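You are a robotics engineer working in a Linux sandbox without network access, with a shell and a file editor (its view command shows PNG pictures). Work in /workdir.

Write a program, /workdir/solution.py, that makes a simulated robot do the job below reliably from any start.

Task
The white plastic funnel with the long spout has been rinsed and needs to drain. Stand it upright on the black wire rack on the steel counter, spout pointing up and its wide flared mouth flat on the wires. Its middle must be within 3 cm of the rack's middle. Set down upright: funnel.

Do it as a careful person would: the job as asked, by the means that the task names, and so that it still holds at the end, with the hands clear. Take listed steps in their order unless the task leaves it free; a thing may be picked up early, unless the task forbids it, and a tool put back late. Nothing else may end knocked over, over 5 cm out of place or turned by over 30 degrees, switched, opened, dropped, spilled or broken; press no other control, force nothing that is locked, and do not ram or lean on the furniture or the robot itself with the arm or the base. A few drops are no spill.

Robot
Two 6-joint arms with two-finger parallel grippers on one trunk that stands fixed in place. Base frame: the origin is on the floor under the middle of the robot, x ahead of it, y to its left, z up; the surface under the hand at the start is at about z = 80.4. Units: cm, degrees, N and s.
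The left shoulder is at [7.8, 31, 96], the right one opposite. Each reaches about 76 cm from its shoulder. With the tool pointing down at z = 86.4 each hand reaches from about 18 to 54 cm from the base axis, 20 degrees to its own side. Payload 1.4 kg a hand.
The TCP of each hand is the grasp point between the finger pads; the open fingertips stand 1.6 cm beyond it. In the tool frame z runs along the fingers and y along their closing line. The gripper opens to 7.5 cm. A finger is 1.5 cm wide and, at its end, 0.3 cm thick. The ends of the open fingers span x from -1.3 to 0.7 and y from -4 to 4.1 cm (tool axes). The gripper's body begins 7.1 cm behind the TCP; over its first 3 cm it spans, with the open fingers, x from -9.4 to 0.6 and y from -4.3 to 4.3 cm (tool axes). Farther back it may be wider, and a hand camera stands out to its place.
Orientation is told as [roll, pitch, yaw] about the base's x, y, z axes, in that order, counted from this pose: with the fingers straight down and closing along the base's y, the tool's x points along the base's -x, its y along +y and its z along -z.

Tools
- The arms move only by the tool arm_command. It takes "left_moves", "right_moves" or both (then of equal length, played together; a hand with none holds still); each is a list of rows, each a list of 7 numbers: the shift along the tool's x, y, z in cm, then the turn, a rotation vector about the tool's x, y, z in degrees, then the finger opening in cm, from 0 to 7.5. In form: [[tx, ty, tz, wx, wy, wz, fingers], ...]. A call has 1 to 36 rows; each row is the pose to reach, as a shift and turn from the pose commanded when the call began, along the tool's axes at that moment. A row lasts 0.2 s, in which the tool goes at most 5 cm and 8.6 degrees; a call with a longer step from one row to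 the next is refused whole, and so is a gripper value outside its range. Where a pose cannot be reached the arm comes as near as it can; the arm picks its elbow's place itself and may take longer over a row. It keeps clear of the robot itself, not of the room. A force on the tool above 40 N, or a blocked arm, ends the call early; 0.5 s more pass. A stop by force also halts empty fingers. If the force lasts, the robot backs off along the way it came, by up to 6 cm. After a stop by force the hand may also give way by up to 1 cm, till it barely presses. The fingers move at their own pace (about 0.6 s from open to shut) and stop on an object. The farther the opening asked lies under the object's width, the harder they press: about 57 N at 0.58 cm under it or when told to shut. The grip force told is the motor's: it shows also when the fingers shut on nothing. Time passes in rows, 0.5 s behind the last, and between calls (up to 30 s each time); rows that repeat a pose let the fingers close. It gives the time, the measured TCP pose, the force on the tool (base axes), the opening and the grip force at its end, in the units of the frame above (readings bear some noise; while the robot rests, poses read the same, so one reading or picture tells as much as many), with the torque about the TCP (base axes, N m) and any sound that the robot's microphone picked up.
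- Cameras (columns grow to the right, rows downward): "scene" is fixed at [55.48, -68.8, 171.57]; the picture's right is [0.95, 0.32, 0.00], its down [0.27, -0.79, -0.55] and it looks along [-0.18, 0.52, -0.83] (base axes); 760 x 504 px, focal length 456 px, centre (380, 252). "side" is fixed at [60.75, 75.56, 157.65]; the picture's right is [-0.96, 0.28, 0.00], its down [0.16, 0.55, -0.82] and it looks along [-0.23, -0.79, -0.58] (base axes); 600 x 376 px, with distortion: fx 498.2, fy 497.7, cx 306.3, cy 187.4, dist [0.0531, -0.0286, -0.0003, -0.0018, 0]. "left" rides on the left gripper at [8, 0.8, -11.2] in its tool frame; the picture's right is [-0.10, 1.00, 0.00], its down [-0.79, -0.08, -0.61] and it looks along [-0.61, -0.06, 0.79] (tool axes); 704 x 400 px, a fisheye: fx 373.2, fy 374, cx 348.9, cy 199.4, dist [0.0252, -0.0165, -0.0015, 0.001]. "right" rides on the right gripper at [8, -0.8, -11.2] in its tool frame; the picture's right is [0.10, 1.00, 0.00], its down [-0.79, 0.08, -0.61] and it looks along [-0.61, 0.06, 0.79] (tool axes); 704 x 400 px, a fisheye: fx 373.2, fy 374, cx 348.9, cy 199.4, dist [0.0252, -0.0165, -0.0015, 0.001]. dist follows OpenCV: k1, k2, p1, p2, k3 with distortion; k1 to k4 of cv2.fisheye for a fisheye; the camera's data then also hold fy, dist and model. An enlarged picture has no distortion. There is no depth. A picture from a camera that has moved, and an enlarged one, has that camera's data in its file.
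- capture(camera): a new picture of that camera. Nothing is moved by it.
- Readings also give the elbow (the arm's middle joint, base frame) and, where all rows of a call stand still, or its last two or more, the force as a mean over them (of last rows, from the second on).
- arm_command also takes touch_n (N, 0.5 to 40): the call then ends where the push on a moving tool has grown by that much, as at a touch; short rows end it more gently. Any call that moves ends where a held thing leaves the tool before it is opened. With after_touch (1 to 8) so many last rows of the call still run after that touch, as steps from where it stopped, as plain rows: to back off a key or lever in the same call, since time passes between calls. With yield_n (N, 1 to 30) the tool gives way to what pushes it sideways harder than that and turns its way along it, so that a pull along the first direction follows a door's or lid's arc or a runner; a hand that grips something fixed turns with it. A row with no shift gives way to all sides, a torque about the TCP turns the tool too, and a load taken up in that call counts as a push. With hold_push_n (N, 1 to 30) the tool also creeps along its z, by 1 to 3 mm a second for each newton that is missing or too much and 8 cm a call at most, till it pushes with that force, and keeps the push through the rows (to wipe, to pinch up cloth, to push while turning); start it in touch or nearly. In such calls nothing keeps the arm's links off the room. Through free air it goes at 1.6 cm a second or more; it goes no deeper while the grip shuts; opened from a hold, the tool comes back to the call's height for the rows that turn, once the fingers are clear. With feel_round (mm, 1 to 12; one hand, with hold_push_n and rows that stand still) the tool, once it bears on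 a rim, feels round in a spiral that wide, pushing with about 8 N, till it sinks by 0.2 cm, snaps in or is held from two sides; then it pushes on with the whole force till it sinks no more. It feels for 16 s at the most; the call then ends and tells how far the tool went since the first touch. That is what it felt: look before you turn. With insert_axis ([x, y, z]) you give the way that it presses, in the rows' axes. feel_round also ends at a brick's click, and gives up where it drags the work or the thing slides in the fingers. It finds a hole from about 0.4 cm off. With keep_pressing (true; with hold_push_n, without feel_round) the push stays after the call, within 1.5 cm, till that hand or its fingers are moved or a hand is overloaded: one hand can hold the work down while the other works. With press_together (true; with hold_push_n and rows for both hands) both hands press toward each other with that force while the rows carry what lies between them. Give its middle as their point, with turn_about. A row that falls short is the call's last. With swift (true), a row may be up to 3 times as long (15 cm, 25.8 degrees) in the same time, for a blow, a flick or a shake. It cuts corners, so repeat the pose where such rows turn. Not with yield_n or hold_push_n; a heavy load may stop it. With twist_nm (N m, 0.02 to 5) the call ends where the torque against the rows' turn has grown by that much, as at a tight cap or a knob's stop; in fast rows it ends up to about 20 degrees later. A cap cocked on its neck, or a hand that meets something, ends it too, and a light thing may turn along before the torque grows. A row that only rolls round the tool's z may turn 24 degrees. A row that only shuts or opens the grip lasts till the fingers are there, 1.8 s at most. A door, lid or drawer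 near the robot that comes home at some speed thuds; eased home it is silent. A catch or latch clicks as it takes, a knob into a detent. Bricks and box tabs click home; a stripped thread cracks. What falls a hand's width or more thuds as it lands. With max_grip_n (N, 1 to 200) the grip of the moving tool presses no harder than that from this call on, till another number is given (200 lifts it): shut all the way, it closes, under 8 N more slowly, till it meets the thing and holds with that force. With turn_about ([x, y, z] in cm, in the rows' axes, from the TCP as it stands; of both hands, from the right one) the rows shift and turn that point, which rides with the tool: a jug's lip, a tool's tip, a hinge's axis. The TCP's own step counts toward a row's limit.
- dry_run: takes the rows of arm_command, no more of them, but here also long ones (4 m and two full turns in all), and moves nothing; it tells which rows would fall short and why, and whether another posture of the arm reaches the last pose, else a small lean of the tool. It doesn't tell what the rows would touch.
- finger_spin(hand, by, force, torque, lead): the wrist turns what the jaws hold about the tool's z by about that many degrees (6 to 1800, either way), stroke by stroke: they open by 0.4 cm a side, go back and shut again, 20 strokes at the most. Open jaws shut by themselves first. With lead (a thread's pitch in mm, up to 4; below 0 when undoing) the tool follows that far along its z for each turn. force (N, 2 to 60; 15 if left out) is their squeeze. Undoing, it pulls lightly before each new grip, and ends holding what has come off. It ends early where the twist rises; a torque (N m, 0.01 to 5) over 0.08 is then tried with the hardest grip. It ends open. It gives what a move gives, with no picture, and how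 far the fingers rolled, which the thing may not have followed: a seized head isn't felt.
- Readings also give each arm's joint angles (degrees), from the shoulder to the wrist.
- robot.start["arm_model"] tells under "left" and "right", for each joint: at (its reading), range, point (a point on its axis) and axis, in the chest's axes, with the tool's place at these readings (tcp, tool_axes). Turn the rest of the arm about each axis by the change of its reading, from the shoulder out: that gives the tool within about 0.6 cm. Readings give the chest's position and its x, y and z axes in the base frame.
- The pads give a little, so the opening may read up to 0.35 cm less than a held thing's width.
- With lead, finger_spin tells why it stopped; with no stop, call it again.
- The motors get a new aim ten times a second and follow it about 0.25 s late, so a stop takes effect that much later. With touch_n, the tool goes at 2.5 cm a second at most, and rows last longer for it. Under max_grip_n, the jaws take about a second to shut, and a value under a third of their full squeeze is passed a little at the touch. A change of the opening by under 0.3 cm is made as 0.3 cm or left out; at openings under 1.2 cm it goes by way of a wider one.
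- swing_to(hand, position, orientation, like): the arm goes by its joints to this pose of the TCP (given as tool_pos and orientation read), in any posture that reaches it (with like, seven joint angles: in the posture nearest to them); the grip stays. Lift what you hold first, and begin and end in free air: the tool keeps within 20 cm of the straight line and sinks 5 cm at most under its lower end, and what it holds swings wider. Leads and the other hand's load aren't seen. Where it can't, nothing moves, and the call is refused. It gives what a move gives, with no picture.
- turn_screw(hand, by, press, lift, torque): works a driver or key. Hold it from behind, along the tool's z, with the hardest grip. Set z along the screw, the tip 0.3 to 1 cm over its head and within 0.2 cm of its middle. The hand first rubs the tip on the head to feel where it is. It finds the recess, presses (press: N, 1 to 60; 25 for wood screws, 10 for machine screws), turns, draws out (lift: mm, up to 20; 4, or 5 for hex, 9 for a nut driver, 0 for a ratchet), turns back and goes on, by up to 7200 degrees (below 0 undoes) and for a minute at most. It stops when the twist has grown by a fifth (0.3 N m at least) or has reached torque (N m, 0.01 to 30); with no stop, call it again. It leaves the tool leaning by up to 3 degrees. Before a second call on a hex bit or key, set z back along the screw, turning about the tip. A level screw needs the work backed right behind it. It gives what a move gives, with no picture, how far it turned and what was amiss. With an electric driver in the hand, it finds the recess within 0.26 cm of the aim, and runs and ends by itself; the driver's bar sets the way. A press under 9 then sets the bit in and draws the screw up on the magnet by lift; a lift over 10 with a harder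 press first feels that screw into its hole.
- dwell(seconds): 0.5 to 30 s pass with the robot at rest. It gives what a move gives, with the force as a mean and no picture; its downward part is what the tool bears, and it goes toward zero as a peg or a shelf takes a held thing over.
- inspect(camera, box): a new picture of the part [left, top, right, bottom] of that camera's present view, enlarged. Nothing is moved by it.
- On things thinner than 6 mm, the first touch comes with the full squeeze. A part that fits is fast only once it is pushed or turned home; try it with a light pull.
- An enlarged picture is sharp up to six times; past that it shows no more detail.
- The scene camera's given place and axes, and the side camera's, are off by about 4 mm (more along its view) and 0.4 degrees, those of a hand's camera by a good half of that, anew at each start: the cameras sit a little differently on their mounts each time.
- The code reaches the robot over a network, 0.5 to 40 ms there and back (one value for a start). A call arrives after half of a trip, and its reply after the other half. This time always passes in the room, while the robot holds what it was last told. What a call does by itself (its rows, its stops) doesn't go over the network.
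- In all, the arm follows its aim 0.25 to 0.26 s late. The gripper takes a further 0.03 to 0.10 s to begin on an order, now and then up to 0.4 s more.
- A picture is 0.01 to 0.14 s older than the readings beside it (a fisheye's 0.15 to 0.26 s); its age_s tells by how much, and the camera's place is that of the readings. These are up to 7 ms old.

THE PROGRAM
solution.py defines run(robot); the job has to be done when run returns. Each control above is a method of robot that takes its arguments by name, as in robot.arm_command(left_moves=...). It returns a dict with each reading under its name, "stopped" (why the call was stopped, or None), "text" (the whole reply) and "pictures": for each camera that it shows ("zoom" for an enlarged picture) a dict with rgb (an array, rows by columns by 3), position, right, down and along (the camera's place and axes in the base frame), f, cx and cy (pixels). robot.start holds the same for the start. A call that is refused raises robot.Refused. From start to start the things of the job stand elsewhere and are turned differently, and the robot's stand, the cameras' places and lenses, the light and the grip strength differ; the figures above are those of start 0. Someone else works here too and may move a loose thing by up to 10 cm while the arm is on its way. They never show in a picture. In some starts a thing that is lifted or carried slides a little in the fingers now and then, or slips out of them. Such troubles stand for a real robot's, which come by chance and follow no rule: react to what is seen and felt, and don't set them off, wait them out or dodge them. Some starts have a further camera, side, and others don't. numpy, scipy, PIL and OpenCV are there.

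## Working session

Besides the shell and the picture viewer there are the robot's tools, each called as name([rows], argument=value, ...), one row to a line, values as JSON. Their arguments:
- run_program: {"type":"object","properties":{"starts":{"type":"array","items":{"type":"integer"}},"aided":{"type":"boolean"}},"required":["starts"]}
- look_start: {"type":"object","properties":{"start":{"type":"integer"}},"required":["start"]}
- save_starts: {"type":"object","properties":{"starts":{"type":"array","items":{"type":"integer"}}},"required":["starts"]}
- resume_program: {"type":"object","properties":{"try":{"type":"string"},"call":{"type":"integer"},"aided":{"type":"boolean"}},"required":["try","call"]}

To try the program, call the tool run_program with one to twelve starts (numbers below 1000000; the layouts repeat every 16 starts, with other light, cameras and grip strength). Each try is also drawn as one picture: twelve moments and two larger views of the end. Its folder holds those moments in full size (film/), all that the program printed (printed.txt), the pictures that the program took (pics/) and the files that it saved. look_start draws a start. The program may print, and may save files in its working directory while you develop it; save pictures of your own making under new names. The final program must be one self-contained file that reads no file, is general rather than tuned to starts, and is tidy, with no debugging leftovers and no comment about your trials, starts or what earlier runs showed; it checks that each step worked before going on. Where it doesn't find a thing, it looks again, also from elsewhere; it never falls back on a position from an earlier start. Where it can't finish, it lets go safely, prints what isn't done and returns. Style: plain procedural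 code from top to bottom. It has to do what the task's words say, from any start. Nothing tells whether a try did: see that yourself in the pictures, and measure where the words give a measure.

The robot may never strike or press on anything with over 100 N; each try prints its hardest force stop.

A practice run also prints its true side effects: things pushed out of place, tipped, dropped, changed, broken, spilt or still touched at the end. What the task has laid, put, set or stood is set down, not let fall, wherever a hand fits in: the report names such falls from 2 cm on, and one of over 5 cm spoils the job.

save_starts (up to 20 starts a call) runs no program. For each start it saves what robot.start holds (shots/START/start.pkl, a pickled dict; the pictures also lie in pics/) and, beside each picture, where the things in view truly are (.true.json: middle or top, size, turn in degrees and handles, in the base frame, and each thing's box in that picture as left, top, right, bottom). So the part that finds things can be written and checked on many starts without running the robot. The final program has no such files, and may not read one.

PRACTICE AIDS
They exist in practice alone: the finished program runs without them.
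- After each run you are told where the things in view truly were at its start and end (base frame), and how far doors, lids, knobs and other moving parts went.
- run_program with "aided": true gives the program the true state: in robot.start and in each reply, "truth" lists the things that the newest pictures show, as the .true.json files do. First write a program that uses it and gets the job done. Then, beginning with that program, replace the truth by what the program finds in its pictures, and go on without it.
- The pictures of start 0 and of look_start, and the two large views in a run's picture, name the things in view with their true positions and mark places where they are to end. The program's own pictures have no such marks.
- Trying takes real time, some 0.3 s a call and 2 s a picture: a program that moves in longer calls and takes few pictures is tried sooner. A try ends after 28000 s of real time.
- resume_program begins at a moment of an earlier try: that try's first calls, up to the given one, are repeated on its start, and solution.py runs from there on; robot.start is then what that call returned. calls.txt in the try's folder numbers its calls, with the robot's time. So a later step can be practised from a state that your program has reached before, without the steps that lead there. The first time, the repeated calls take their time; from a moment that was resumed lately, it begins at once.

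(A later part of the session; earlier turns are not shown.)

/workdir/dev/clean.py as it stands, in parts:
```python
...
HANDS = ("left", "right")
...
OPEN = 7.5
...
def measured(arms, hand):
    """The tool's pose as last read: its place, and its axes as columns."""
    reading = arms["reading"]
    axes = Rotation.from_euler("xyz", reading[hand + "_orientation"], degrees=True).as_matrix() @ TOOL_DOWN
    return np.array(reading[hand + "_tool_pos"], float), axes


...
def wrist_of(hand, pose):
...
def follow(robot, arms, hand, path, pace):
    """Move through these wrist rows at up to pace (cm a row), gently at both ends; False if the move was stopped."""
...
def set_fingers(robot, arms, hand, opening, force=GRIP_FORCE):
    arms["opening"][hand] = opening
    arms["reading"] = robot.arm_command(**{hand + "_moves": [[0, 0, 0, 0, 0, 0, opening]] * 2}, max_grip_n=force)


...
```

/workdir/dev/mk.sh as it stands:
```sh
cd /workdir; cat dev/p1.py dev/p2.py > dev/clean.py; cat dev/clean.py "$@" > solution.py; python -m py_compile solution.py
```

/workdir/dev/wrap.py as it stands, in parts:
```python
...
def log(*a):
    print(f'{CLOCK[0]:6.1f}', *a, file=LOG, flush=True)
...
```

```bash
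cd /workdir && for s in 304 311 309; do echo $s; paste -sd' ' <(awk '{print $1":"$2":"substr($4,1,3)}' runs/025_start$s/calls.txt); done; ls runs/025_start303/film runs/025_start303/pics | head -80
```

```text
304
1:3.1:arm 2:4.4:swi 3:7.2:arm 4:9.0:swi 5:9.0:cap 6:9.1:ins 7:9.5:ins 8:9.9:ins 9:13.3:swi 10:17.5:arm 11:17.5:cap 12:20.4:arm 13:20.4:cap 14:23.1:arm 15:26.0:arm 16:29.8:arm 17:31.1:arm 18:33.8:arm 19:37.3:arm 20:39.5:swi 21:39.5:cap 22:39.6:ins 23:39.9:ins 24:40.3:ins 25:65.3:ins 26:65.7:ins 27:66.0:ins 28:66.3:ins 29:66.7:ins 30:67.1:ins 31:70.5:swi 32:76.6:arm 33:76.6:cap 34:79.5:arm 35:79.5:cap 36:82.2:arm 37:84.4:arm 38:87.5:arm 39:88.6:arm 40:91.5:arm 41:94.4:arm 42:97.3:arm 43:100.0:arm 44:100.0:cap 45:100.2:ins 46:100.3:ins 47:103.8:arm 48:104.7:arm 49:105.6:arm 50:106.5:arm 51:107.4:arm 52:108.7:arm 53:111.4:arm 54:114.0:arm 55:115.7:swi 56:115.7:cap 57:115.8:ins 58:116.0:ins 59:116.4:ins
311
1:3.3:arm 2:4.5:swi 3:8.1:arm 4:10.1:swi 5:10.1:cap 6:10.2:ins 7:10.6:ins 8:10.9:ins 9:14.3:swi 10:18.8:arm 11:18.8:cap 12:21.5:arm 13:21.5:cap 14:24.2:arm 15:26.9:arm 16:31.0:arm 17:32.3:arm 18:35.0:arm 19:39.0:arm 20:41.2:swi 21:41.2:cap 22:41.3:ins 23:41.6:ins 24:41.9:ins 25:45.3:swi 26:49.8:arm 27:49.8:cap 28:52.5:arm 29:52.5:cap 30:55.2:arm 31:57.8:arm 32:61.6:arm 33:62.9:arm 34:66.0:arm 35:69.3:arm 36:71.8:arm 37:71.8:cap 38:71.9:ins 39:72.0:ins 40:74.9:arm 41:75.8:arm 42:76.7:arm 43:77.6:arm 44:78.5:arm 45:79.4:arm 46:80.4:arm 47:81.5:arm 48:84.2:arm 49:87.9:arm 50:89.7:swi 51:89.7:cap 52:89.8:ins 53:90.0:ins 54:90.4:ins
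309
1:3.4:arm 2:4.6:swi 3:8.1:arm 4:10.2:swi 5:10.2:cap 6:10.3:ins 7:10.6:ins 8:11.1:ins 9:14.0:swi 10:18.6:arm 11:18.6:cap 12:21.5:arm 13:21.5:cap 14:24.3:arm 15:27.2:arm 16:31.7:arm 17:33.2:arm 18:36.0:arm 19:40.3:arm 20:41.9:swi 21:41.9:cap 22:42.0:ins 23:42.4:ins 24:42.8:ins 25:46.2:swi 26:51.1:arm 27:51.1:cap 28:52.9:arm 29:55.6:arm 30:60.7:arm 31:62.8:swi 32:62.8:cap 33:63.0:ins 34:63.2:ins 35:63.6:ins 36:67.1:swi 37:72.2:arm 38:72.2:cap 39:75.0:arm 40:75.0:cap 41:77.8:arm 42:80.7:arm 43:83.9:arm 44:85.6:arm 45:88.3:arm 46:92.7:arm 47:94.8:swi 48:94.8:cap 49:95.0:ins 50:95.3:ins 51:95.7:ins 52:98.7:swi 53:102.6:arm 54:102.6:cap 55:105.6:arm 56:105.6:cap 57:108.3:arm 58:110.9:arm 59:114.2:arm 60:115.3:arm 61:117.9:arm 62:121.2:arm 63:123.9:arm 64:123.9:cap 65:124.0:ins 66:124.2:ins 67:124.5:cap 68:124.7:ins 69:124.8:ins 70:127.5:arm 71:128.5:arm 72:129.4:arm 73:130.3:arm 74:131.2:arm 75:132.2:arm 76:133.3:arm 77:136.0:arm 78:141.5:arm 79:143.6:swi 80:143.6:cap 81:143.8:ins 82:144.0:ins 83:144.5:ins 84:147.4:swi 85:151.0:arm 86:151.0:cap 87:153.5:arm 88:153.5:cap 89:156.3:arm 90:159.2:arm 91:161.4:arm 92:162.5:arm 93:164.4:arm 94:165.8:arm 95:168.5:arm 96:171.8:arm 97:173.6:swi 98:173.6:cap 99:173.7:ins 100:174.0:ins 101:174.4:ins 102:177.5:swi 103:181.4:arm 104:181.4:cap 105:184.0:arm 106:184.0:cap 107:186.5:arm 108:189.5:arm 109:191.7:arm 110:192.8:arm 111:194.6:arm 112:194.6:cap 113:194.7:ins 114:194.8:ins 115:197.8:arm 116:198.8:arm 117:199.7:arm 118:200.6:arm 119:201.5:arm 120:202.5:arm 121:203.6:arm 122:206.3:arm 123:210.2:arm 124:212.0:swi 125:212.0:cap 126:212.1:ins 127:212.5:ins 128:212.9:ins
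runs/025_start303/film:
00_0s.png
01_15s.png
02_33s.png
03_67s.png
04_87s.png
05_103s.png
06_123s.png
07_141s.png
08_165s.png
09_190s.png
10_213s.png
11_234s.png

runs/025_start303/pics:
000_left.json
000_left.png
000_right.json
000_right.png
000_scene.json
000_scene.png
000_side.json
000_side.png
006_scene.json
006_scene.png
007_zoom.json
007_zoom.png
008_zoom.json
008_zoom.png
009_zoom.json
009_zoom.png
013_left.json
013_left.png
015_left.json
015_left.png
029_scene.json
029_scene.png
030_zoom.json
030_zoom.png
031_zoom.json
031_zoom.png
032_zoom.json
032_zoom.png
033_zoom.json
033_zoom.png
035_zoom.json
035_zoom.png
036_zoom.json
036_zoom.png
037_zoom.json
037_zoom.png
038_zoom.json
038_zoom.png
039_zoom.json
039_zoom.png
043_left.json
043_left.png
045_left.json
045_left.png
056_scene.json
056_scene.png
057_zoom.json
057_zoom.png
058_zoom.json
058_zoom.png
059_zoom.json
059_zoom.png
063_left.json
063_left.png
065_left.json
065_left.png
076_scene.json
076_scene.png
077_zoom.json
077_zoom.png
078_zoom.json
078_zoom.png
079_zoom.json
079_zoom.png
083_left.json
```

```bash
cd /workdir && cat > dev/probe.py <<'E'
def run(robot):
    s = robot.start
    print({k: s.get(k) for k in ('clock', 'stopped', 'left_tool_pos', 'left_grip_width', 'left_gripper_force', 'left_wrist_force')})
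    print(s['text'][-300:])
    robot.dwell(seconds=2)
    r = robot.capture(camera='scene')
    print([(t['name'], t['centre'], t.get('tilt')) for t in r.get('truth', [])])
E
cp dev/probe.py solution.py
```

```text
(no output)
```

resume_program(try="025_start303", call=17, aided=true)

```text
start 303: the program ran to its end; ended at 31 s after 2 calls; force stops 0; side effects: stuffing funnel is still touched; picture: runs/028_start303/film.png
truly, at the start (base frame, cm): stuffing funnel middle [62.0, 28.0, 90.0], turned -90.0 degrees; cooling rack middle [70.1, -13.5, 81.3], turned 165.0 degrees
truly, at the end (base frame, cm): stuffing funnel middle [61.8, 28.1, 101.8], turned -90.0 degrees; cooling rack middle [70.1, -13.5, 81.3], turned 165.0 degrees; steel mixing bowl middle [61.8, 28.0, 84.9], turned -90.0 degrees
{'clock': 28.3, 'stopped': None, 'left_tool_pos': [61.94, 28.06, 104.34], 'left_grip_width': 3.77, 'left_gripper_force': 20.7, 'left_wrist_force': [-0.1, 0.7, -4.3]}
ip_width: 7.5
right_gripper_force: 0.0
right_joint angles: [-79.8, -9.9, 0.0, 90.6, 79.4, 90.3, 0.2]
right_elbow: [5.58, -27.49, 121.99]
left joints allow a turn about the tool's z of: [120.0, -110.0]
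chest position: [0.01, 0.01, 96.02]
chest axes: [[1.0, 0.0, 0.0], [0.0, 1.0, 0.0], [0.0, 0.0, 1.0]]
[('stuffing funnel', [61.8, 28.1, 101.8], 3), ('cooling rack', [70.1, -13.5, 81.3], 0), ('steel mixing bowl', [61.8, 28.0, 84.9], 0)]
```

resume_program(try="025_start303", call=18, aided=true)

```text
start 303: the program ran to its end; ended at 33 s after 2 calls; force stops 0; side effects: stuffing funnel was dropped, not set down; stuffing funnel was let fall 13 cm into its place; picture: runs/029_start303/film.png
truly, at the start (base frame, cm): stuffing funnel middle [62.0, 28.0, 90.0], turned -90.0 degrees; cooling rack middle [70.1, -13.5, 81.3], turned 165.0 degrees
truly, at the end (base frame, cm): stuffing funnel middle [62.3, 27.7, 89.9], turned -67.0 degrees; cooling rack middle [70.1, -13.5, 81.3], turned 165.0 degrees; steel mixing bowl middle [61.8, 28.2, 84.9], turned -90.0 degrees
{'clock': 30.6, 'stopped': 'stopped in row 6 (left hand): the held thing left the tool; the commanded pose is now the measured one', 'left_tool_pos': [63.57, 20.56, 106.74], 'left_grip_width': 1.02, 'left_gripper_force': 0.1, 'left_wrist_force': [4.2, -0.1, 0.7]}
ght_elbow: [5.58, -27.49, 121.99]
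left joints allow a turn about the tool's z of: [120.0, -110.0]
chest position: [0.01, 0.01, 96.02]
chest axes: [[1.0, 0.0, 0.0], [0.0, 1.0, 0.0], [0.0, 0.0, 1.0]]
stopped in row 6 (left hand): the held thing left the tool; the commanded pose is now the measured one
[('stuffing funnel', [62.3, 27.7, 89.9], 10), ('cooling rack', [70.1, -13.5, 81.3], 0), ('steel mixing bowl', [61.8, 28.2, 84.9], 0)]
```

resume_program(try="025_start303", call=40, aided=true)

```text
start 303: the program ran to its end; ended at 89 s after 2 calls; force stops 0; side effects: stuffing funnel is still touched; stuffing funnel was dropped, not set down; stuffing funnel was let fall 13 cm into its place; picture: runs/030_start303/film.png
truly, at the start (base frame, cm): stuffing funnel middle [62.0, 28.0, 90.0], turned -90.0 degrees; cooling rack middle [70.1, -13.5, 81.3], turned 165.0 degrees
truly, at the end (base frame, cm): stuffing funnel middle [62.4, 27.9, 101.2], turned -66.0 degrees; cooling rack middle [70.1, -13.5, 81.3], turned 165.0 degrees; steel mixing bowl middle [61.8, 28.3, 84.9], turned -89.0 degrees
{'clock': 86.3, 'stopped': None, 'left_tool_pos': [62.52, 27.61, 103.67], 'left_grip_width': 3.81, 'left_gripper_force': 26.9, 'left_wrist_force': [-2.5, 0.9, -4.0]}
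ip_width: 7.5
right_gripper_force: 0.0
right_joint angles: [-79.8, -9.9, 0.0, 90.7, 79.4, 90.3, 0.2]
right_elbow: [5.58, -27.49, 121.99]
left joints allow a turn about the tool's z of: [110.0, -130.0]
chest position: [0.01, 0.01, 96.02]
chest axes: [[1.0, 0.0, 0.0], [0.0, 1.0, 0.0], [0.0, 0.0, 1.0]]
[('stuffing funnel', [62.4, 27.9, 101.2], 9), ('cooling rack', [70.1, -13.5, 81.3], 0), ('steel mixing bowl', [61.8, 28.3, 84.9], 0)]
```

resume_program(try="025_start303", call=56, aided=true)

```text
start 303: the program ran to its end; ended at 117 s after 2 calls; force stops 0; side effects: stuffing funnel was dropped, not set down; stuffing funnel was let fall 13 cm into its place; picture: runs/031_start303/film.png
truly, at the start (base frame, cm): stuffing funnel middle [62.0, 28.0, 90.0], turned -90.0 degrees; cooling rack middle [70.1, -13.5, 81.3], turned 165.0 degrees
truly, at the end (base frame, cm): stuffing funnel middle [62.2, 27.9, 89.9], turned -71.0 degrees; cooling rack middle [70.1, -13.5, 81.3], turned 165.0 degrees; steel mixing bowl middle [61.8, 28.2, 84.9], turned -90.0 degrees
{'clock': 114.8, 'stopped': 'stopped in row 10 (left hand): the held thing left the tool; the commanded pose is now the measured one', 'left_tool_pos': [60.97, 27.52, 104.84], 'left_grip_width': 0.0, 'left_gripper_force': 21.9, 'left_wrist_force': [-3.7, 0.5, -2.9]}
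ht_elbow: [5.58, -27.49, 121.99]
left joints allow a turn about the tool's z of: [110.0, -120.0]
chest position: [0.01, 0.01, 96.02]
chest axes: [[1.0, 0.0, 0.0], [0.0, 1.0, 0.0], [0.0, 0.0, 1.0]]
stopped in row 10 (left hand): the held thing left the tool; the commanded pose is now the measured one
[('stuffing funnel', [62.2, 27.9, 89.9], 8), ('cooling rack', [70.1, -13.5, 81.3], 0), ('steel mixing bowl', [61.8, 28.2, 84.9], 0)]
```

```bash
cd /workdir && sh dev/mk.sh && md5sum solution.py
```

```text
65c364475f0459a5cb3724e6adddcb80  solution.py
```

```bash
cd /workdir && for r in $(ls -d runs/0*_* | cut -d/ -f2 | cut -d_ -f1 | sort -u); do f=$(ls -d runs/${r}_* | head -1); n=$(ls -d runs/${r}_* | wc -l); g=$(grep -h -o -m1 "GRIP_FORCE[A-Z_, ]*= [0-9., ]*\|max_grip_n=[0-9.]*" $f/solution.py | head -2 | tr '\n' ' '); s=$(cat runs/${r}_*/log.txt runs/${r}_*/printed.txt 2>/dev/null | grep -c "left the tool"); p=$(cat runs/${r}_*/log.txt 2>/dev/null | grep -c "PICK_UP True"); echo "$r n=$n [$g] picks=$p lefts=$s"; done; grep -h "left the tool" -A1 runs/0*/log.txt | cut -c1-140 | grep -v "^--" | head -60
```

```text
002 n=1 [max_grip_n=20 ] picks=0 lefts=1
003 n=4 [max_grip_n= ] picks=0 lefts=0
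004 n=4 [max_grip_n= ] picks=0 lefts=1
005 n=6 [] picks=0 lefts=4
006 n=3 [max_grip_n= ] picks=0 lefts=1
008 n=3 [] picks=3 lefts=0
009 n=8 [] picks=9 lefts=0
010 n=12 [] picks=0 lefts=0
011 n=1 [] picks=1 lefts=0
012 n=12 [] picks=14 lefts=1
013 n=1 [] picks=0 lefts=0
014 n=12 [] picks=16 lefts=0
015 n=4 [max_grip_n= ] picks=10 lefts=3
016 n=1 [GRIP_FORCE = 25.0   ] picks=2 lefts=0
017 n=12 [GRIP_FORCE = 25.0   ] picks=15 lefts=0
018 n=2 [GRIP_FORCE = 25.0   ] picks=4 lefts=0
019 n=10 [GRIP_FORCE = 25.0   ] picks=19 lefts=5
023 n=4 [GRIP_FORCE = 25.0   ] picks=6 lefts=1
024 n=2 [GRIP_FORCE = 25.0   ] picks=0 lefts=0
025 n=12 [GRIP_FORCE = 25.0   ] picks=0 lefts=0
026 n=4 [GRIP_FORCE = 25.0   ] picks=6 lefts=0
027 n=4 [GRIP_FORCE = 25.0   ] picks=8 lefts=2
028 n=1 [] picks=0 lefts=0
029 n=1 [] picks=0 lefts=2
030 n=1 [] picks=0 lefts=0
031 n=1 [] picks=0 lefts=2
  27.3    STOP 16 arm_command stopped in row 10 (left hand): the held thing left the tool; the commanded pose is now the measured one
  27.3       carry False [ 54.24  27.97 102.12] w 0.0 [51.5 27.9 90. ] 7
  29.6    STOP 17 arm_command stopped in row 8 (left hand): the held thing left the tool; the commanded pose is now the measured one
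  29.6       carry False [ 53.68  28.04 101.53] w 0.9 [51.4 27.4 89.9] 10
  32.6    STOP 18 arm_command stopped in row 3 (left hand): the held thing left the tool; the commanded pose is now the measured one
  32.6       carry False [ 68.6   12.02 104.38] w 0.9 [63.8 10.4 88.9] 61
 177.7    STOP 83 arm_command stopped in row 5 (right hand): the held thing left the tool; the commanded pose is now the measured one
 177.7       carry False [ 57.41 -23.46 100.12] w 2.25 [ 54.3 -24.   90.7] 0
  25.8    STOP 16 arm_command stopped in row 9 (left hand): the held thing left the tool; the commanded pose is now the measured one
  25.8       carry False [ 52.68  27.56 103.34] w 0.96 [52.1 28.8 89.9] 10
  52.8    STOP 32 arm_command stopped in row 8 (left hand): the held thing left the tool; the commanded pose is now the measured one
  52.8       carry False [ 52.73  28.92 102.98] w 0.6 [52.8 28.2 89.9] 10
 144.7    STOP 74 arm_command stopped in row 5 (right hand): the held thing left the tool; the commanded pose is now the measured one
 144.7       carry False [58.91  0.01 88.51] w 0.0 [73.8 -2.5 83.6] 101
  31.3    STOP 16 arm_command stopped in row 7 (right hand): the held thing left the tool; the commanded pose is now the measured one
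  31.3       carry False [ 54.52  22.96 104.3 ] w 1.66 [56.3 23.1 89.9] 10
  25.8    STOP 16 arm_command stopped in row 8 (left hand): the held thing left the tool; the commanded pose is now the measured one
  25.8       carry False [ 47.32  12.32 103.17] w 1.64 [47.  12.7 90. ] 3
 296.9    STOP 61 arm_command stopped in row 9 (left hand): the held thing left the tool; the commanded pose is now the measured one
 296.9       carry False [ 58.84  19.6  105.99] w 0.0 [57.8 20.9 90. ] 7
  31.7    STOP 16 arm_command stopped in row 8 (left hand): the held thing left the tool; the commanded pose is now the measured one
  31.7       carry False [ 58.51  22.69 101.84] w 1.96 [0. 0. 0.] -1
  85.6    STOP 43 arm_command stopped in row 7 (right hand): the held thing left the tool; the commanded pose is now the measured one
  85.6       carry False [ 53.98  23.1  106.23] w 1.08 [0. 0. 0.] -1
```

```bash
cd /workdir && cat > dev/exp8.py <<'E'


np.set_printoptions(precision=2, suppress=True, linewidth=220)
def run(robot):
    hand = 'left'
    arms = {"reading": robot.start, "opening": {'left': 0.0, 'right': OPEN}}
    arms["aim"] = {h: measured(arms, h) for h in HANDS}
    if FORCE != 25:
        set_fingers(robot, arms, hand, 0.0, FORCE)
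    a = wrist_of(hand, arms['aim'][hand]); b = a + [-13, 4, 1.5, 0, 0, 0]
    for k in range(16):
        ok = follow(robot, arms, hand, np.linspace(a, b, 15)[::1 if k % 2 == 0 else -1], 2.2)
        r = arms['reading']
        t = [t for t in robot.capture(camera='scene').get('truth', []) if 'funnel' in t['name']]
        p = measured(arms, hand)[0]
        print(k, r['clock'], ok, 'w', r['left_grip_width'], 'F', r['left_gripper_force'], t and (np.array(t[0]['centre']) - p, t[0]['tilt']), (r['stopped'] or '')[:60])
        if not ok: break
E
(cat dev/clean.py; echo "FORCE = 25"; cat dev/exp8.py) > solution.py
```

```text
(no output)
```

resume_program(try="025_start303", call=17, aided=true)

```text
start 303: the program ran to its end; ended at 30 s after 2 calls; force stops 0; side effects: stuffing funnel was dropped, not set down; stuffing funnel was let fall 11 cm into its place; picture: runs/032_start303/film.png
truly, at the start (base frame, cm): stuffing funnel middle [62.0, 28.0, 90.0], turned -90.0 degrees; cooling rack middle [70.1, -13.5, 81.3], turned 165.0 degrees
truly, at the end (base frame, cm): stuffing funnel middle [62.1, 27.6, 89.9], turned -92.0 degrees; cooling rack middle [70.1, -13.5, 81.3], turned 165.0 degrees; steel mixing bowl middle [61.5, 28.1, 84.9], turned -88.0 degrees
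0 30.3 False w 1.82 F 0.1 (array([ -1.23,   6.8 , -17.32]), 10) stopped in row 6 (left hand): the held thing left the tool;
```

```bash
cd /workdir && (cat dev/clean.py; echo "FORCE = 200"; cat dev/exp8.py) > solution.py
```

```text
(no output)
```

resume_program(try="025_start303", call=17, aided=true)

```text
start 303: the program ran to its end; ended at 31 s after 3 calls; force stops 0; side effects: stuffing funnel was dropped, not set down; stuffing funnel was let fall 12 cm into its place; picture: runs/033_start303/film.png
truly, at the start (base frame, cm): stuffing funnel middle [62.0, 28.0, 90.0], turned -90.0 degrees; cooling rack middle [70.1, -13.5, 81.3], turned 165.0 degrees
truly, at the end (base frame, cm): stuffing funnel middle [61.1, 27.9, 89.9], turned -92.0 degrees; cooling rack middle [70.1, -13.5, 81.3], turned 165.0 degrees; steel mixing bowl middle [61.7, 28.2, 84.9], turned -85.0 degrees
0 31.3 False w 0.0 F 43.2 (array([ -2.1 ,   6.52, -17.22]), 9) stopped in row 6 (left hand): the held thing left the tool;
```

```bash
cd /workdir && sh dev/mk.sh && md5sum solution.py
```

```text
65c364475f0459a5cb3724e6adddcb80  solution.py
```

```bash
cd /workdir && cat > dev/t14.py <<'E'
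import glob,re,numpy as np
rows=[]
for f in sorted(glob.glob('runs/01[24-7]_*/log.txt')+glob.glob('runs/026_*/log.txt')):
    L=open(f).read().splitlines()
    for i,l in enumerate(L):
        if 'PICK_UP True' in l:
            m=re.search(r'true \[(.*?)\] (\S+)',l); c0=np.array(m.group(1).split(),float)
            if c0[2]>90.3: continue
            cs=[]
            for k in L[i+1:i+7]:
                m=re.search(r'carry True \[(.*?)\] w (\S+) \[(.*?)\] (\S+)',k)
                if m:
                    c=np.array(m.group(3).split(),float); t=float(m.group(4))
                    cs.append((round(float(np.hypot(*(c-c0)[:2])),1), round(float(c[2]-8.5*np.cos(np.radians(t))-4.62*np.sin(np.radians(t))-89.4),1), t))
            print(f[5:17],cs[:4])
E
python dev/t14.py
```

```text
012_start32/ [(0.3, 1.4, 3.0), (0.4, 4.6, 2.0), (12.7, 3.8, 3.0), (24.5, -2.7, 3.0)]
012_start33/ [(0.0, 2.5, 2.0), (0.1, 4.0, 1.0), (10.7, 4.8, 1.0), (22.4, -3.4, 1.0)]
012_start34/ [(0.1, 2.5, 2.0), (0.1, 4.1, 1.0), (11.3, 5.0, 0.0), (24.0, -3.6, 1.0)]
012_start35/ [(0.6, 1.8, 2.0), (1.3, 3.0, 2.0), (15.3, 4.3, 3.0), (29.7, -3.4, 3.0)]
012_start36/ [(0.3, 1.7, 2.0), (0.3, 5.1, 1.0), (14.7, 3.3, 2.0), (28.1, -3.1, 2.0)]
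012_start37/ [(2.9, 2.3, 2.0), (3.5, 2.5, 3.0), (15.1, 7.2, 0.0), (30.0, -3.4, 2.0)]
012_start38/ [(0.4, 0.4, 4.0), (1.2, 3.9, 3.0), (17.1, 3.2, 3.0), (32.9, -2.8, 3.0)]
012_start40/ [(0.2, 2.6, 2.0), (0.3, 4.0, 1.0), (10.8, 5.2, 1.0), (21.4, -3.4, 1.0)]
012_start41/ []
012_start41/ [(0.1, 2.8, 5.0), (0.0, 4.3, 5.0), (12.8, 5.1, 4.0), (26.7, -3.2, 1.0)]
012_start42/ [(0.2, 1.9, 3.0), (0.1, 3.9, 3.0), (12.9, 5.1, 1.0), (27.1, -3.4, 2.0)]
012_start43/ [(0.2, 3.0, 3.0), (0.4, 3.6, 3.0), (13.9, 2.9, 4.0), (27.4, -3.2, 3.0)]
012_start44/ [(0.2, 1.9, 3.0), (0.2, 3.9, 3.0), (11.0, 5.3, 2.0), (21.7, -1.4, 2.0)]
014_start37/ [(4.2, 0.9, 3.0), (5.4, 4.4, 2.0), (15.1, 3.4, 4.0), (30.1, -2.5, 2.0)]
014_start45/ [(0.0, 2.1, 3.0), (0.0, 3.8, 3.0), (13.2, 5.3, 3.0), (26.2, -3.6, 3.0)]
014_start46/ [(0.9, 1.3, 3.0), (2.1, 4.1, 3.0), (13.4, 3.8, 3.0), (25.1, -3.0, 3.0)]
014_start47/ [(0.1, 1.7, 3.0), (0.1, 3.9, 3.0), (11.1, 5.5, 2.0), (22.8, -3.4, 2.0)]
014_start48/ [(0.6, 3.1, 2.0), (0.8, 3.1, 2.0), (12.5, 3.9, 3.0), (24.9, -2.9, 3.0)]
014_start49/ [(0.2, 2.2, 2.0), (0.1, 3.9, 2.0), (11.0, 4.7, 2.0), (23.0, -3.0, 1.0)]
014_start50/ [(0.0, 2.5, 2.0), (0.1, 3.9, 2.0), (11.7, 5.3, 1.0), (24.3, -3.6, 1.0)]
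014_start51/ [(2.0, 1.6, 2.0), (2.8, 3.7, 2.0), (16.0, 3.9, 3.0), (30.2, -3.3, 3.0)]
014_start52/ [(0.2, 3.2, 1.0), (0.4, 3.9, 1.0), (14.0, 3.1, 3.0), (27.5, -3.3, 2.0)]
014_start53/ [(0.3, 1.9, 4.0), (0.2, 3.9, 4.0), (13.0, 5.1, 3.0), (27.3, -3.7, 3.0)]
014_start54/ [(0.2, 1.2, 11.0), (0.1, 3.7, 11.0), (13.5, -0.5, 5.0), (27.0, -2.8, 2.0)]
014_start55/ [(0.2, 1.1, 3.0), (0.4, 6.0, 1.0), (15.6, 1.4, 3.0), (29.8, -2.8, 2.0)]
015_start41/ []
015_start41/ [(0.4, 2.7, 9.0), (0.4, 5.8, 9.0), (12.3, 6.7, 7.0), (26.1, -1.9, 5.0)]
015_start47/ [(0.1, 1.8, 2.0), (0.1, 3.7, 2.0), (11.0, 5.7, 1.0), (22.8, -3.8, 2.0)]
015_start54/ [(0.3, 3.7, 11.0), (1.1, 4.0, 13.0), (13.0, 7.7, 9.0), (26.2, -1.6, 6.0)]
015_start6/l [(0.1, 1.4, 3.0)]
015_start6/l [(0.5, -1.3, 51.0), (0.2, 3.7, 52.0), (12.0, 3.4, 31.0), (23.3, -4.5, 14.0)]
016_start54/ [(0.1, 1.2, 3.0), (0.1, 3.9, 3.0), (11.9, 6.0, 1.0), (25.1, -3.9, 2.0)]
017_start100 [(0.0, 1.4, 2.0), (0.1, 5.1, 1.0), (11.4, 3.5, 2.0), (21.5, -0.2, 2.0)]
017_start101 [(3.1, 1.3, 2.0), (4.4, 4.1, 2.0), (15.3, 2.3, 4.0), (30.3, -3.2, 3.0)]
017_start102 [(0.2, 1.3, 3.0), (0.0, 3.5, 3.0), (13.2, 5.9, 1.0), (25.4, -3.8, 2.0)]
017_start103 [(0.2, 3.1, 1.0), (0.5, 2.7, 1.0), (15.7, 3.1, 1.0), (29.9, -2.7, 1.0)]
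017_start104 [(0.1, 2.6, 2.0), (0.0, 4.0, 2.0), (10.2, 5.0, 0.0), (20.6, -3.5, 1.0)]
017_start105 [(0.0, 2.3, 2.0), (0.0, 4.0, 2.0), (12.3, 5.0, 1.0), (25.2, -3.8, 1.0)]
017_start106 [(0.3, 1.9, 3.0), (0.2, 3.8, 3.0), (12.6, 5.1, 2.0), (26.8, -3.7, 2.0)]
017_start107 [(1.9, 0.4, 4.0), (3.4, 4.4, 3.0), (14.2, 4.4, 3.0), (27.9, -3.1, 3.0)]
017_start108 [(0.3, 2.1, 2.0), (0.2, 4.2, 2.0), (14.3, 5.6, 1.0), (28.4, -3.2, 2.0)]
017_start41/ [(0.2, 2.2, 2.0), (0.2, 3.8, 2.0), (13.0, 4.9, 2.0), (26.1, -3.7, 2.0)]
017_start47/ [(0.1, 1.8, 3.0), (0.0, 3.9, 2.0), (11.0, 5.6, 1.0), (22.9, -3.6, 2.0)]
017_start6/l [(0.2, 1.3, 3.0), (0.1, 3.7, 3.0), (13.2, 5.8, 2.0), (25.6, -3.9, 2.0)]
026_start303 [(0.2, 1.7, 3.0), (0.3, 3.8, 3.0), (12.7, 5.5, 1.0), (24.9, -3.9, 2.0)]
026_start304 [(0.1, 1.2, 4.0), (0.1, 4.5, 4.0), (12.5, 4.0, 4.0), (24.6, -3.2, 4.0)]
026_start309 [(0.1, 2.0, 2.0), (0.2, 4.0, 2.0), (12.7, 5.4, 1.0), (25.7, -3.2, 2.0)]
026_start311 [(0.1, 2.7, 1.0), (0.5, 2.3, 2.0), (16.3, 4.6, 2.0), (31.3, -2.8, 1.0)]
```

run_program(starts=[314,315,316,317,318,319,320,321,322,323,324,325])

```text
start 314: the program ran to its end; ended at 60 s after 40 calls; force stops 0; side effects: none; picture: runs/034_start314/film.png
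truly, at the start (base frame, cm): stuffing funnel middle [57.0, 28.0, 90.0], turned -90.0 degrees; cooling rack middle [62.0, -12.1, 81.3], turned -52.0 degrees; bench scraper middle [53.5, -47.8, 81.6], turned 176.0 degrees; plastic sheet middle [48.5, -57.5, 79.4], its own corners [[34.9, -41.0, 74.5], [37.7, -71.0, 71.5], [68.1, -73.3, 82.0], [70.9, -43.4, 81.1]], 64% lying open; steel mixing bowl middle [57.0, 28.0, 84.9], turned -90.0 degrees
truly, at the end (base frame, cm): stuffing funnel middle [62.0, -13.2, 90.7], turned -126.0 degrees; cooling rack middle [62.0, -12.1, 81.3], turned -52.0 degrees
Done: the funnel stands on its mouth in the middle of the rack.

start 315: the program ran to its end; ended at 100 s after 69 calls; force stops 0; side effects: none; picture: runs/034_start315/film.png
truly, at the start (base frame, cm): stuffing funnel middle [62.0, 13.0, 90.0], turned -90.0 degrees; cooling rack middle [62.2, -25.8, 81.3], turned 98.0 degrees
truly, at the end (base frame, cm): stuffing funnel middle [62.3, -25.3, 90.7], turned -123.0 degrees; cooling rack middle [62.2, -25.8, 81.3], turned 98.0 degrees
Done: the funnel stands on its mouth in the middle of the rack.

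start 316: the program ran to its end; ended at 60 s after 39 calls; force stops 0; side effects: none; picture: runs/034_start316/film.png
truly, at the start (base frame, cm): stuffing funnel middle [57.0, 18.0, 90.0], turned -90.0 degrees; cooling rack middle [50.7, -25.5, 81.3], turned 96.0 degrees; steel mixing bowl middle [57.0, 18.0, 84.9], turned -90.0 degrees
truly, at the end (base frame, cm): stuffing funnel middle [50.9, -25.0, 90.7], turned -127.0 degrees; cooling rack middle [50.7, -25.5, 81.3], turned 96.0 degrees
Done: the funnel stands on its mouth in the middle of the rack.

start 317: the program ran to its end; ended at 57 s after 37 calls; force stops 0; side effects: none; picture: runs/034_start317/film.png
truly, at the start (base frame, cm): stuffing funnel middle [57.0, 28.0, 90.0], turned -90.0 degrees; cooling rack middle [49.7, -10.0, 81.3], turned -90.0 degrees; bench scraper middle [52.4, -47.8, 81.6], turned 176.0 degrees; plastic sheet middle [48.6, -57.5, 79.4], its own corners [[34.9, -41.0, 74.6], [37.8, -71.1, 71.4], [68.1, -73.3, 82.0], [70.9, -43.4, 81.1]], 64% lying open; steel mixing bowl middle [57.0, 28.0, 84.9], turned -90.0 degrees
truly, at the end (base frame, cm): stuffing funnel middle [49.9, -10.3, 90.7], turned -129.0 degrees; cooling rack middle [49.7, -10.0, 81.3], turned -90.0 degrees
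Done: the funnel stands on its mouth in the middle of the rack.

start 318: the program ran to its end; ended at 61 s after 38 calls; force stops 0; side effects: none; picture: runs/034_start318/film.png
truly, at the start (base frame, cm): stuffing funnel middle [62.0, 13.0, 90.0], turned -90.0 degrees; cooling rack middle [58.3, -31.2, 81.3], turned 128.0 degrees
truly, at the end (base frame, cm): stuffing funnel middle [59.3, -31.1, 90.7], turned -128.0 degrees; cooling rack middle [58.3, -31.2, 81.3], turned 128.0 degrees
Done: the funnel stands on its mouth in the middle of the rack.

start 319: the program ran to its end; ended at 115 s after 73 calls; force stops 0; side effects: none; picture: runs/034_start319/film.png
truly, at the start (base frame, cm): stuffing funnel middle [62.0, 28.0, 90.0], turned -90.0 degrees; cooling rack middle [70.1, -13.5, 81.3], turned 165.0 degrees
truly, at the end (base frame, cm): stuffing funnel middle [70.3, -13.9, 90.7], turned -127.0 degrees; cooling rack middle [70.1, -13.5, 81.3], turned 165.0 degrees
The spout isn't seen where it was; looking again.
Done: the funnel stands on its mouth in the middle of the rack.

start 320: the program ran to its end; ended at 95 s after 56 calls; force stops 0; side effects: none; picture: runs/034_start320/film.png
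truly, at the start (base frame, cm): stuffing funnel middle [47.0, 18.0, 90.0], turned -90.0 degrees; cooling rack middle [46.9, -26.4, 81.3], turned 73.0 degrees; steel mixing bowl middle [47.0, 18.0, 84.9], turned -90.0 degrees
truly, at the end (base frame, cm): stuffing funnel middle [46.2, -27.4, 90.7], turned -133.0 degrees; cooling rack middle [46.9, -26.4, 81.3], turned 73.0 degrees; plastic sheet middle [38.5, -67.5, 79.4], its own corners [[25.4, -50.9, 74.5], [27.2, -81.2, 71.3], [58.0, -83.4, 82.2], [60.8, -53.3, 81.0]], 63% lying open; bench scraper middle [46.6, -57.9, 81.6], turned 175.0 degrees
Done: the funnel stands on its mouth in the middle of the rack.

start 321: the program ran to its end; ended at 58 s after 40 calls; force stops 0; side effects: none; picture: runs/034_start321/film.png
truly, at the start (base frame, cm): stuffing funnel middle [52.0, 23.0, 90.0], turned -90.0 degrees; cooling rack middle [42.0, -19.7, 81.3], turned -88.0 degrees; steel mixing bowl middle [52.0, 23.0, 84.9], turned -90.0 degrees
truly, at the end (base frame, cm): stuffing funnel middle [42.3, -20.2, 90.7], turned -134.0 degrees; cooling rack middle [42.0, -19.7, 81.3], turned -88.0 degrees; plastic sheet middle [43.6, -62.5, 79.4], its own corners [[30.2, -46.0, 74.5], [32.9, -76.0, 71.5], [63.1, -78.3, 82.0], [65.9, -48.4, 81.1]], 64% lying open
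Done: the funnel stands on its mouth in the middle of the rack.

start 322: the program ran to its end; ended at 54 s after 35 calls; force stops 0; side effects: none; picture: runs/034_start322/film.png
truly, at the start (base frame, cm): stuffing funnel middle [52.0, 28.0, 90.0], turned -90.0 degrees; cooling rack middle [53.0, -8.9, 81.3], turned -74.0 degrees; bench scraper middle [43.0, -47.8, 81.6], turned 176.0 degrees; plastic sheet middle [43.5, -57.5, 79.4], its own corners [[30.3, -41.0, 74.5], [32.7, -71.0, 71.4], [63.0, -73.4, 82.0], [65.9, -43.5, 81.1]], 64% lying open; steel mixing bowl middle [52.0, 28.0, 84.9], turned -90.0 degrees
truly, at the end (base frame, cm): stuffing funnel middle [53.1, -9.4, 90.7], turned -118.0 degrees; cooling rack middle [53.0, -8.9, 81.3], turned -74.0 degrees; bench scraper middle [43.0, -47.8, 81.6], turned 176.0 degrees; plastic sheet middle [43.5, -57.5, 79.4], its own corners [[30.3, -41.0, 74.5], [32.7, -71.0, 71.4], [63.0, -73.4, 82.0], [65.9, -43.5, 81.1]], 64% lying open
Done: the funnel stands on its mouth in the middle of the rack.

start 323: the program ran to its end; ended at 59 s after 38 calls; force stops 0; side effects: none; picture: runs/034_start323/film.png
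truly, at the start (base frame, cm): stuffing funnel middle [67.0, 8.0, 90.0], turned -90.0 degrees; cooling rack middle [66.0, -33.0, 81.3], turned 67.0 degrees
truly, at the end (base frame, cm): stuffing funnel middle [66.4, -33.1, 90.7], turned -124.0 degrees; cooling rack middle [66.0, -33.0, 81.3], turned 67.0 degrees
Done: the funnel stands on its mouth in the middle of the rack.

start 324: the program ran to its end; ended at 56 s after 37 calls; force stops 0; side effects: none; picture: runs/034_start324/film.png
truly, at the start (base frame, cm): stuffing funnel middle [52.0, 13.0, 90.0], turned -90.0 degrees; cooling rack middle [59.6, -26.0, 81.3], turned -105.0 degrees; steel mixing bowl middle [52.0, 13.0, 84.9], turned -90.0 degrees
truly, at the end (base frame, cm): stuffing funnel middle [60.2, -25.7, 90.7], turned -129.0 degrees; cooling rack middle [59.6, -26.0, 81.3], turned -105.0 degrees
Done: the funnel stands on its mouth in the middle of the rack.

start 325: the program ran to its end; ended at 121 s after 77 calls; force stops 0; side effects: none; picture: runs/034_start325/film.png
truly, at the start (base frame, cm): stuffing funnel middle [57.0, 23.0, 90.0], turned -90.0 degrees; cooling rack middle [62.0, -19.8, 81.3], turned 19.0 degrees; steel mixing bowl middle [57.0, 23.0, 84.9], turned -90.0 degrees
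truly, at the end (base frame, cm): stuffing funnel middle [62.8, -19.9, 90.7], turned -117.0 degrees; cooling rack middle [62.0, -19.8, 81.3], turned 19.0 degrees
Done: the funnel stands on its mouth in the middle of the rack.
```

View /workdir/runs/034_start320/film.png

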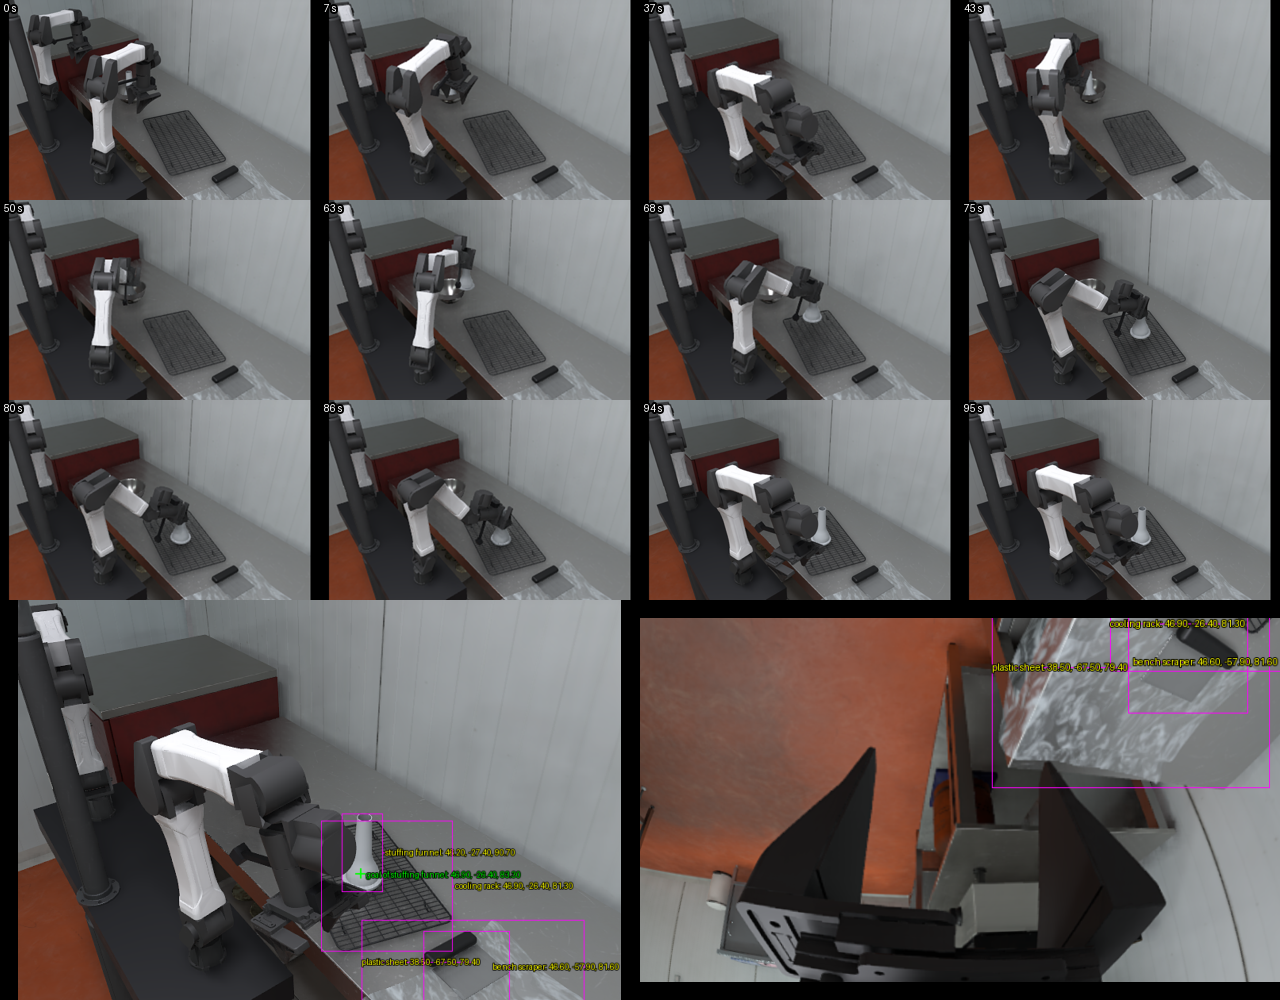

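View /workdir/runs/034_start325/film.png

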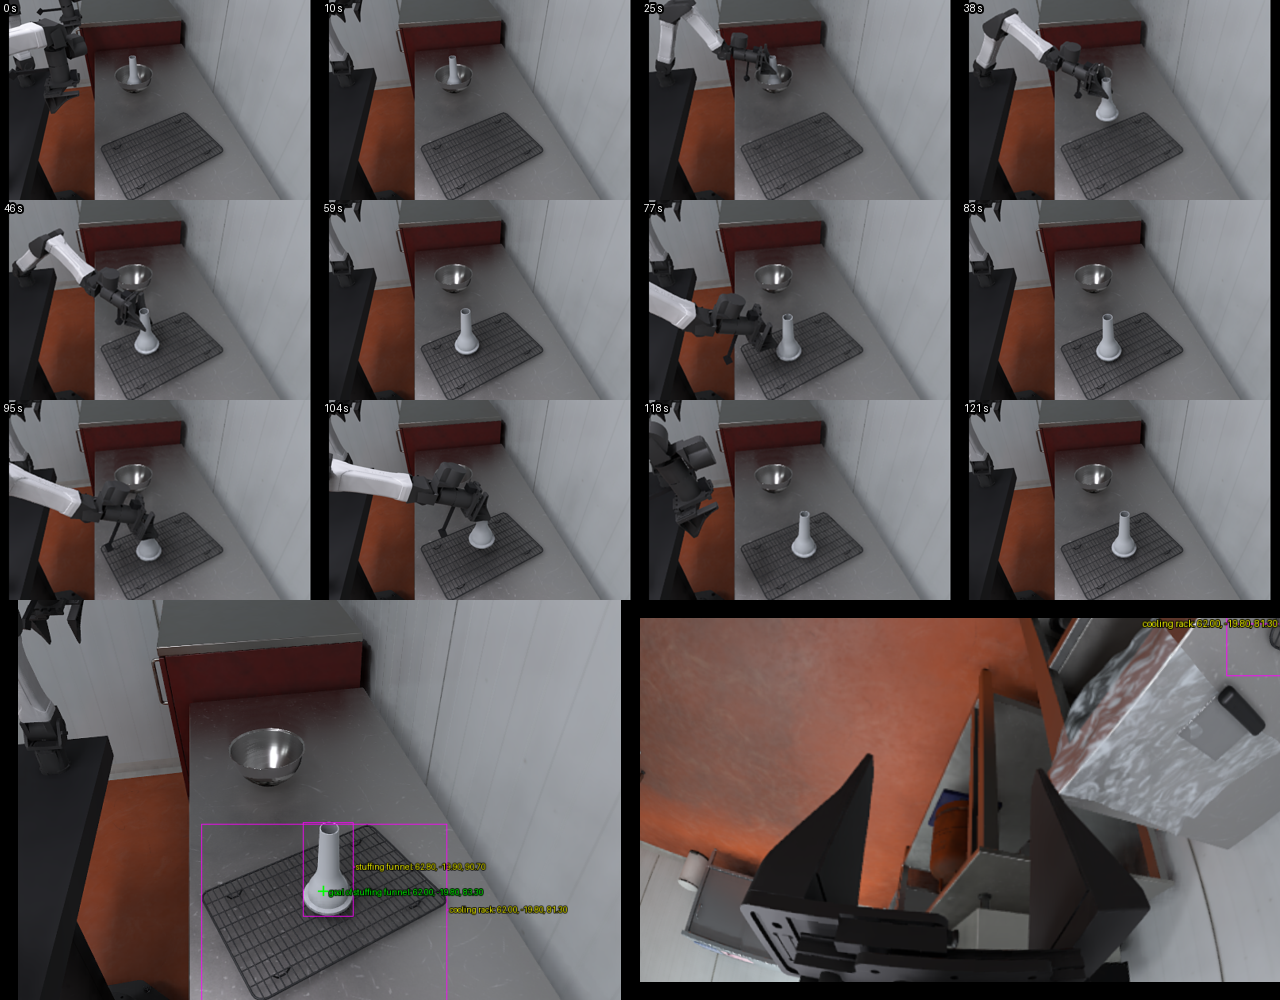

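```bash
cd /workdir && for s in 320 325; do echo $s; paste -sd' ' <(awk '{print $1":"$2":"substr($4,1,3)}' runs/034_start$s/calls.txt); done
```

```text
320
1:3.2:arm 2:4.5:swi 3:7.4:arm 4:9.3:swi 5:9.3:cap 6:9.4:ins 7:9.9:ins 8:10.5:ins 9:37.4:ins 10:37.7:ins 11:38.0:ins 12:38.3:ins 13:38.7:ins 14:39.0:ins 15:39.4:cap 16:39.5:ins 17:39.7:ins 18:40.0:ins 19:43.3:swi 20:47.4:arm 21:47.4:cap 22:50.3:arm 23:50.3:cap 24:53.0:arm 25:56.0:arm 26:59.3:arm 27:60.4:arm 28:63.1:arm 29:66.1:arm 30:68.4:arm 31:70.5:arm 32:70.5:cap 33:70.6:ins 34:70.7:ins 35:72.7:arm 36:73.6:arm 37:75.0:arm 38:75.0:cap 39:75.1:ins 40:75.2:ins 41:77.6:arm 42:78.5:arm 43:79.4:arm 44:80.4:arm 45:81.3:arm 46:82.7:arm 47:83.6:arm 48:84.5:arm 49:85.8:arm 50:88.6:arm 51:92.7:arm 52:94.3:swi 53:94.3:cap 54:94.5:ins 55:94.7:ins 56:95.1:ins
325
1:3.4:arm 2:4.6:swi 3:8.1:arm 4:10.2:swi 5:10.3:cap 6:10.4:ins 7:10.9:ins 8:11.4:ins 9:14.9:swi 10:18.7:arm 11:18.7:cap 12:21.9:arm 13:21.9:cap 14:24.6:arm 15:27.4:arm 16:30.8:arm 17:31.9:arm 18:34.6:arm 19:38.0:arm 20:40.7:arm 21:40.7:cap 22:40.8:ins 23:41.0:ins 24:43.5:arm 25:44.5:arm 26:45.4:arm 27:46.3:arm 28:47.2:arm 29:48.4:arm 30:51.1:arm 31:56.4:arm 32:58.5:swi 33:58.5:cap 34:58.6:ins 35:58.9:ins 36:59.3:ins 37:62.3:swi 38:65.6:arm 39:65.6:cap 40:68.5:arm 41:68.5:cap 42:71.2:arm 43:73.0:arm 44:74.1:arm 45:76.8:arm 46:81.2:arm 47:82.9:swi 48:82.9:cap 49:83.0:ins 50:83.3:ins 51:83.8:ins 52:86.8:swi 53:90.1:arm 54:90.1:cap 55:92.8:arm 56:92.8:cap 57:95.4:arm 58:98.4:arm 59:100.4:arm 60:101.6:arm 61:103.5:arm 62:103.5:cap 63:103.6:ins 64:103.8:ins 65:106.7:arm 66:107.7:arm 67:108.6:arm 68:109.5:arm 69:110.5:arm 70:111.6:arm 71:114.3:arm 72:118.0:arm 73:119.8:swi 74:119.8:cap 75:119.9:ins 76:120.2:ins 77:120.7:ins
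```

```bash
cd /workdir && cat > solution.py <<'E'
def run(robot):
    s = robot.start
    print({k: s.get(k) for k in ('clock', 'stopped', 'right_tool_pos', 'right_grip_width', 'right_gripper_force', 'right_wrist_force')})
    for _ in range(3):
        s = robot.dwell(seconds=0.5)
        print({k: s.get(k) for k in ('clock', 'stopped', 'right_tool_pos', 'right_grip_width', 'right_gripper_force', 'right_wrist_force')})
E
ls runs/034_start320/pics | head -20
```

```text
000_left.json
000_left.png
000_right.json
000_right.png
000_scene.json
000_scene.png
000_side.json
000_side.png
006_scene.json
006_scene.png
007_zoom.json
007_zoom.png
008_zoom.json
008_zoom.png
009_zoom.json
009_zoom.png
010_zoom.json
010_zoom.png
012_zoom.json
012_zoom.png
```

resume_program(try="034_start325", call=43)

```text
start 325: the program ran to its end; ended at 76 s after 3 calls; force stops 0; side effects: stuffing funnel is still touched; picture: runs/035_start325/film.png
truly, at the start (base frame, cm): stuffing funnel middle [57.0, 23.0, 90.0], turned -90.0 degrees; cooling rack middle [62.0, -19.8, 81.3], turned 19.0 degrees; steel mixing bowl middle [57.0, 23.0, 84.9], turned -90.0 degrees
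truly, at the end (base frame, cm): stuffing funnel middle [57.0, -20.5, 90.9], turned -117.0 degrees; cooling rack middle [62.0, -19.8, 81.3], turned 19.0 degrees; bench scraper middle [53.3, -52.8, 81.6], turned 176.0 degrees; steel mixing bowl middle [56.9, 23.0, 84.9], turned -90.0 degrees
{'clock': 73.0, 'stopped': None, 'right_tool_pos': [57.42, -18.97, 91.82], 'right_grip_width': 6.12, 'right_gripper_force': 21.3, 'right_wrist_force': [-4.2, -0.6, 2.2]}
{'clock': 74.0, 'stopped': None, 'right_tool_pos': [57.43, -18.97, 91.82], 'right_grip_width': 6.12, 'right_gripper_force': 21.2, 'right_wrist_force': [-4.6, 0.5, 1.3]}
{'clock': 75.0, 'stopped': None, 'right_tool_pos': [57.43, -18.98, 91.83], 'right_grip_width': 6.12, 'right_gripper_force': 21.0, 'right_wrist_force': [-4.2, 0.6, 2.0]}
{'clock': 76.0, 'stopped': None, 'right_tool_pos': [57.44, -18.98, 91.83], 'right_grip_width': 6.12, 'right_gripper_force': 21.0, 'right_wrist_force': [-4.1, -0.4, 2.8]}
```

```bash
cd /workdir && sh dev/mk.sh && md5sum solution.py
```

```text
65c364475f0459a5cb3724e6adddcb80  solution.py
```

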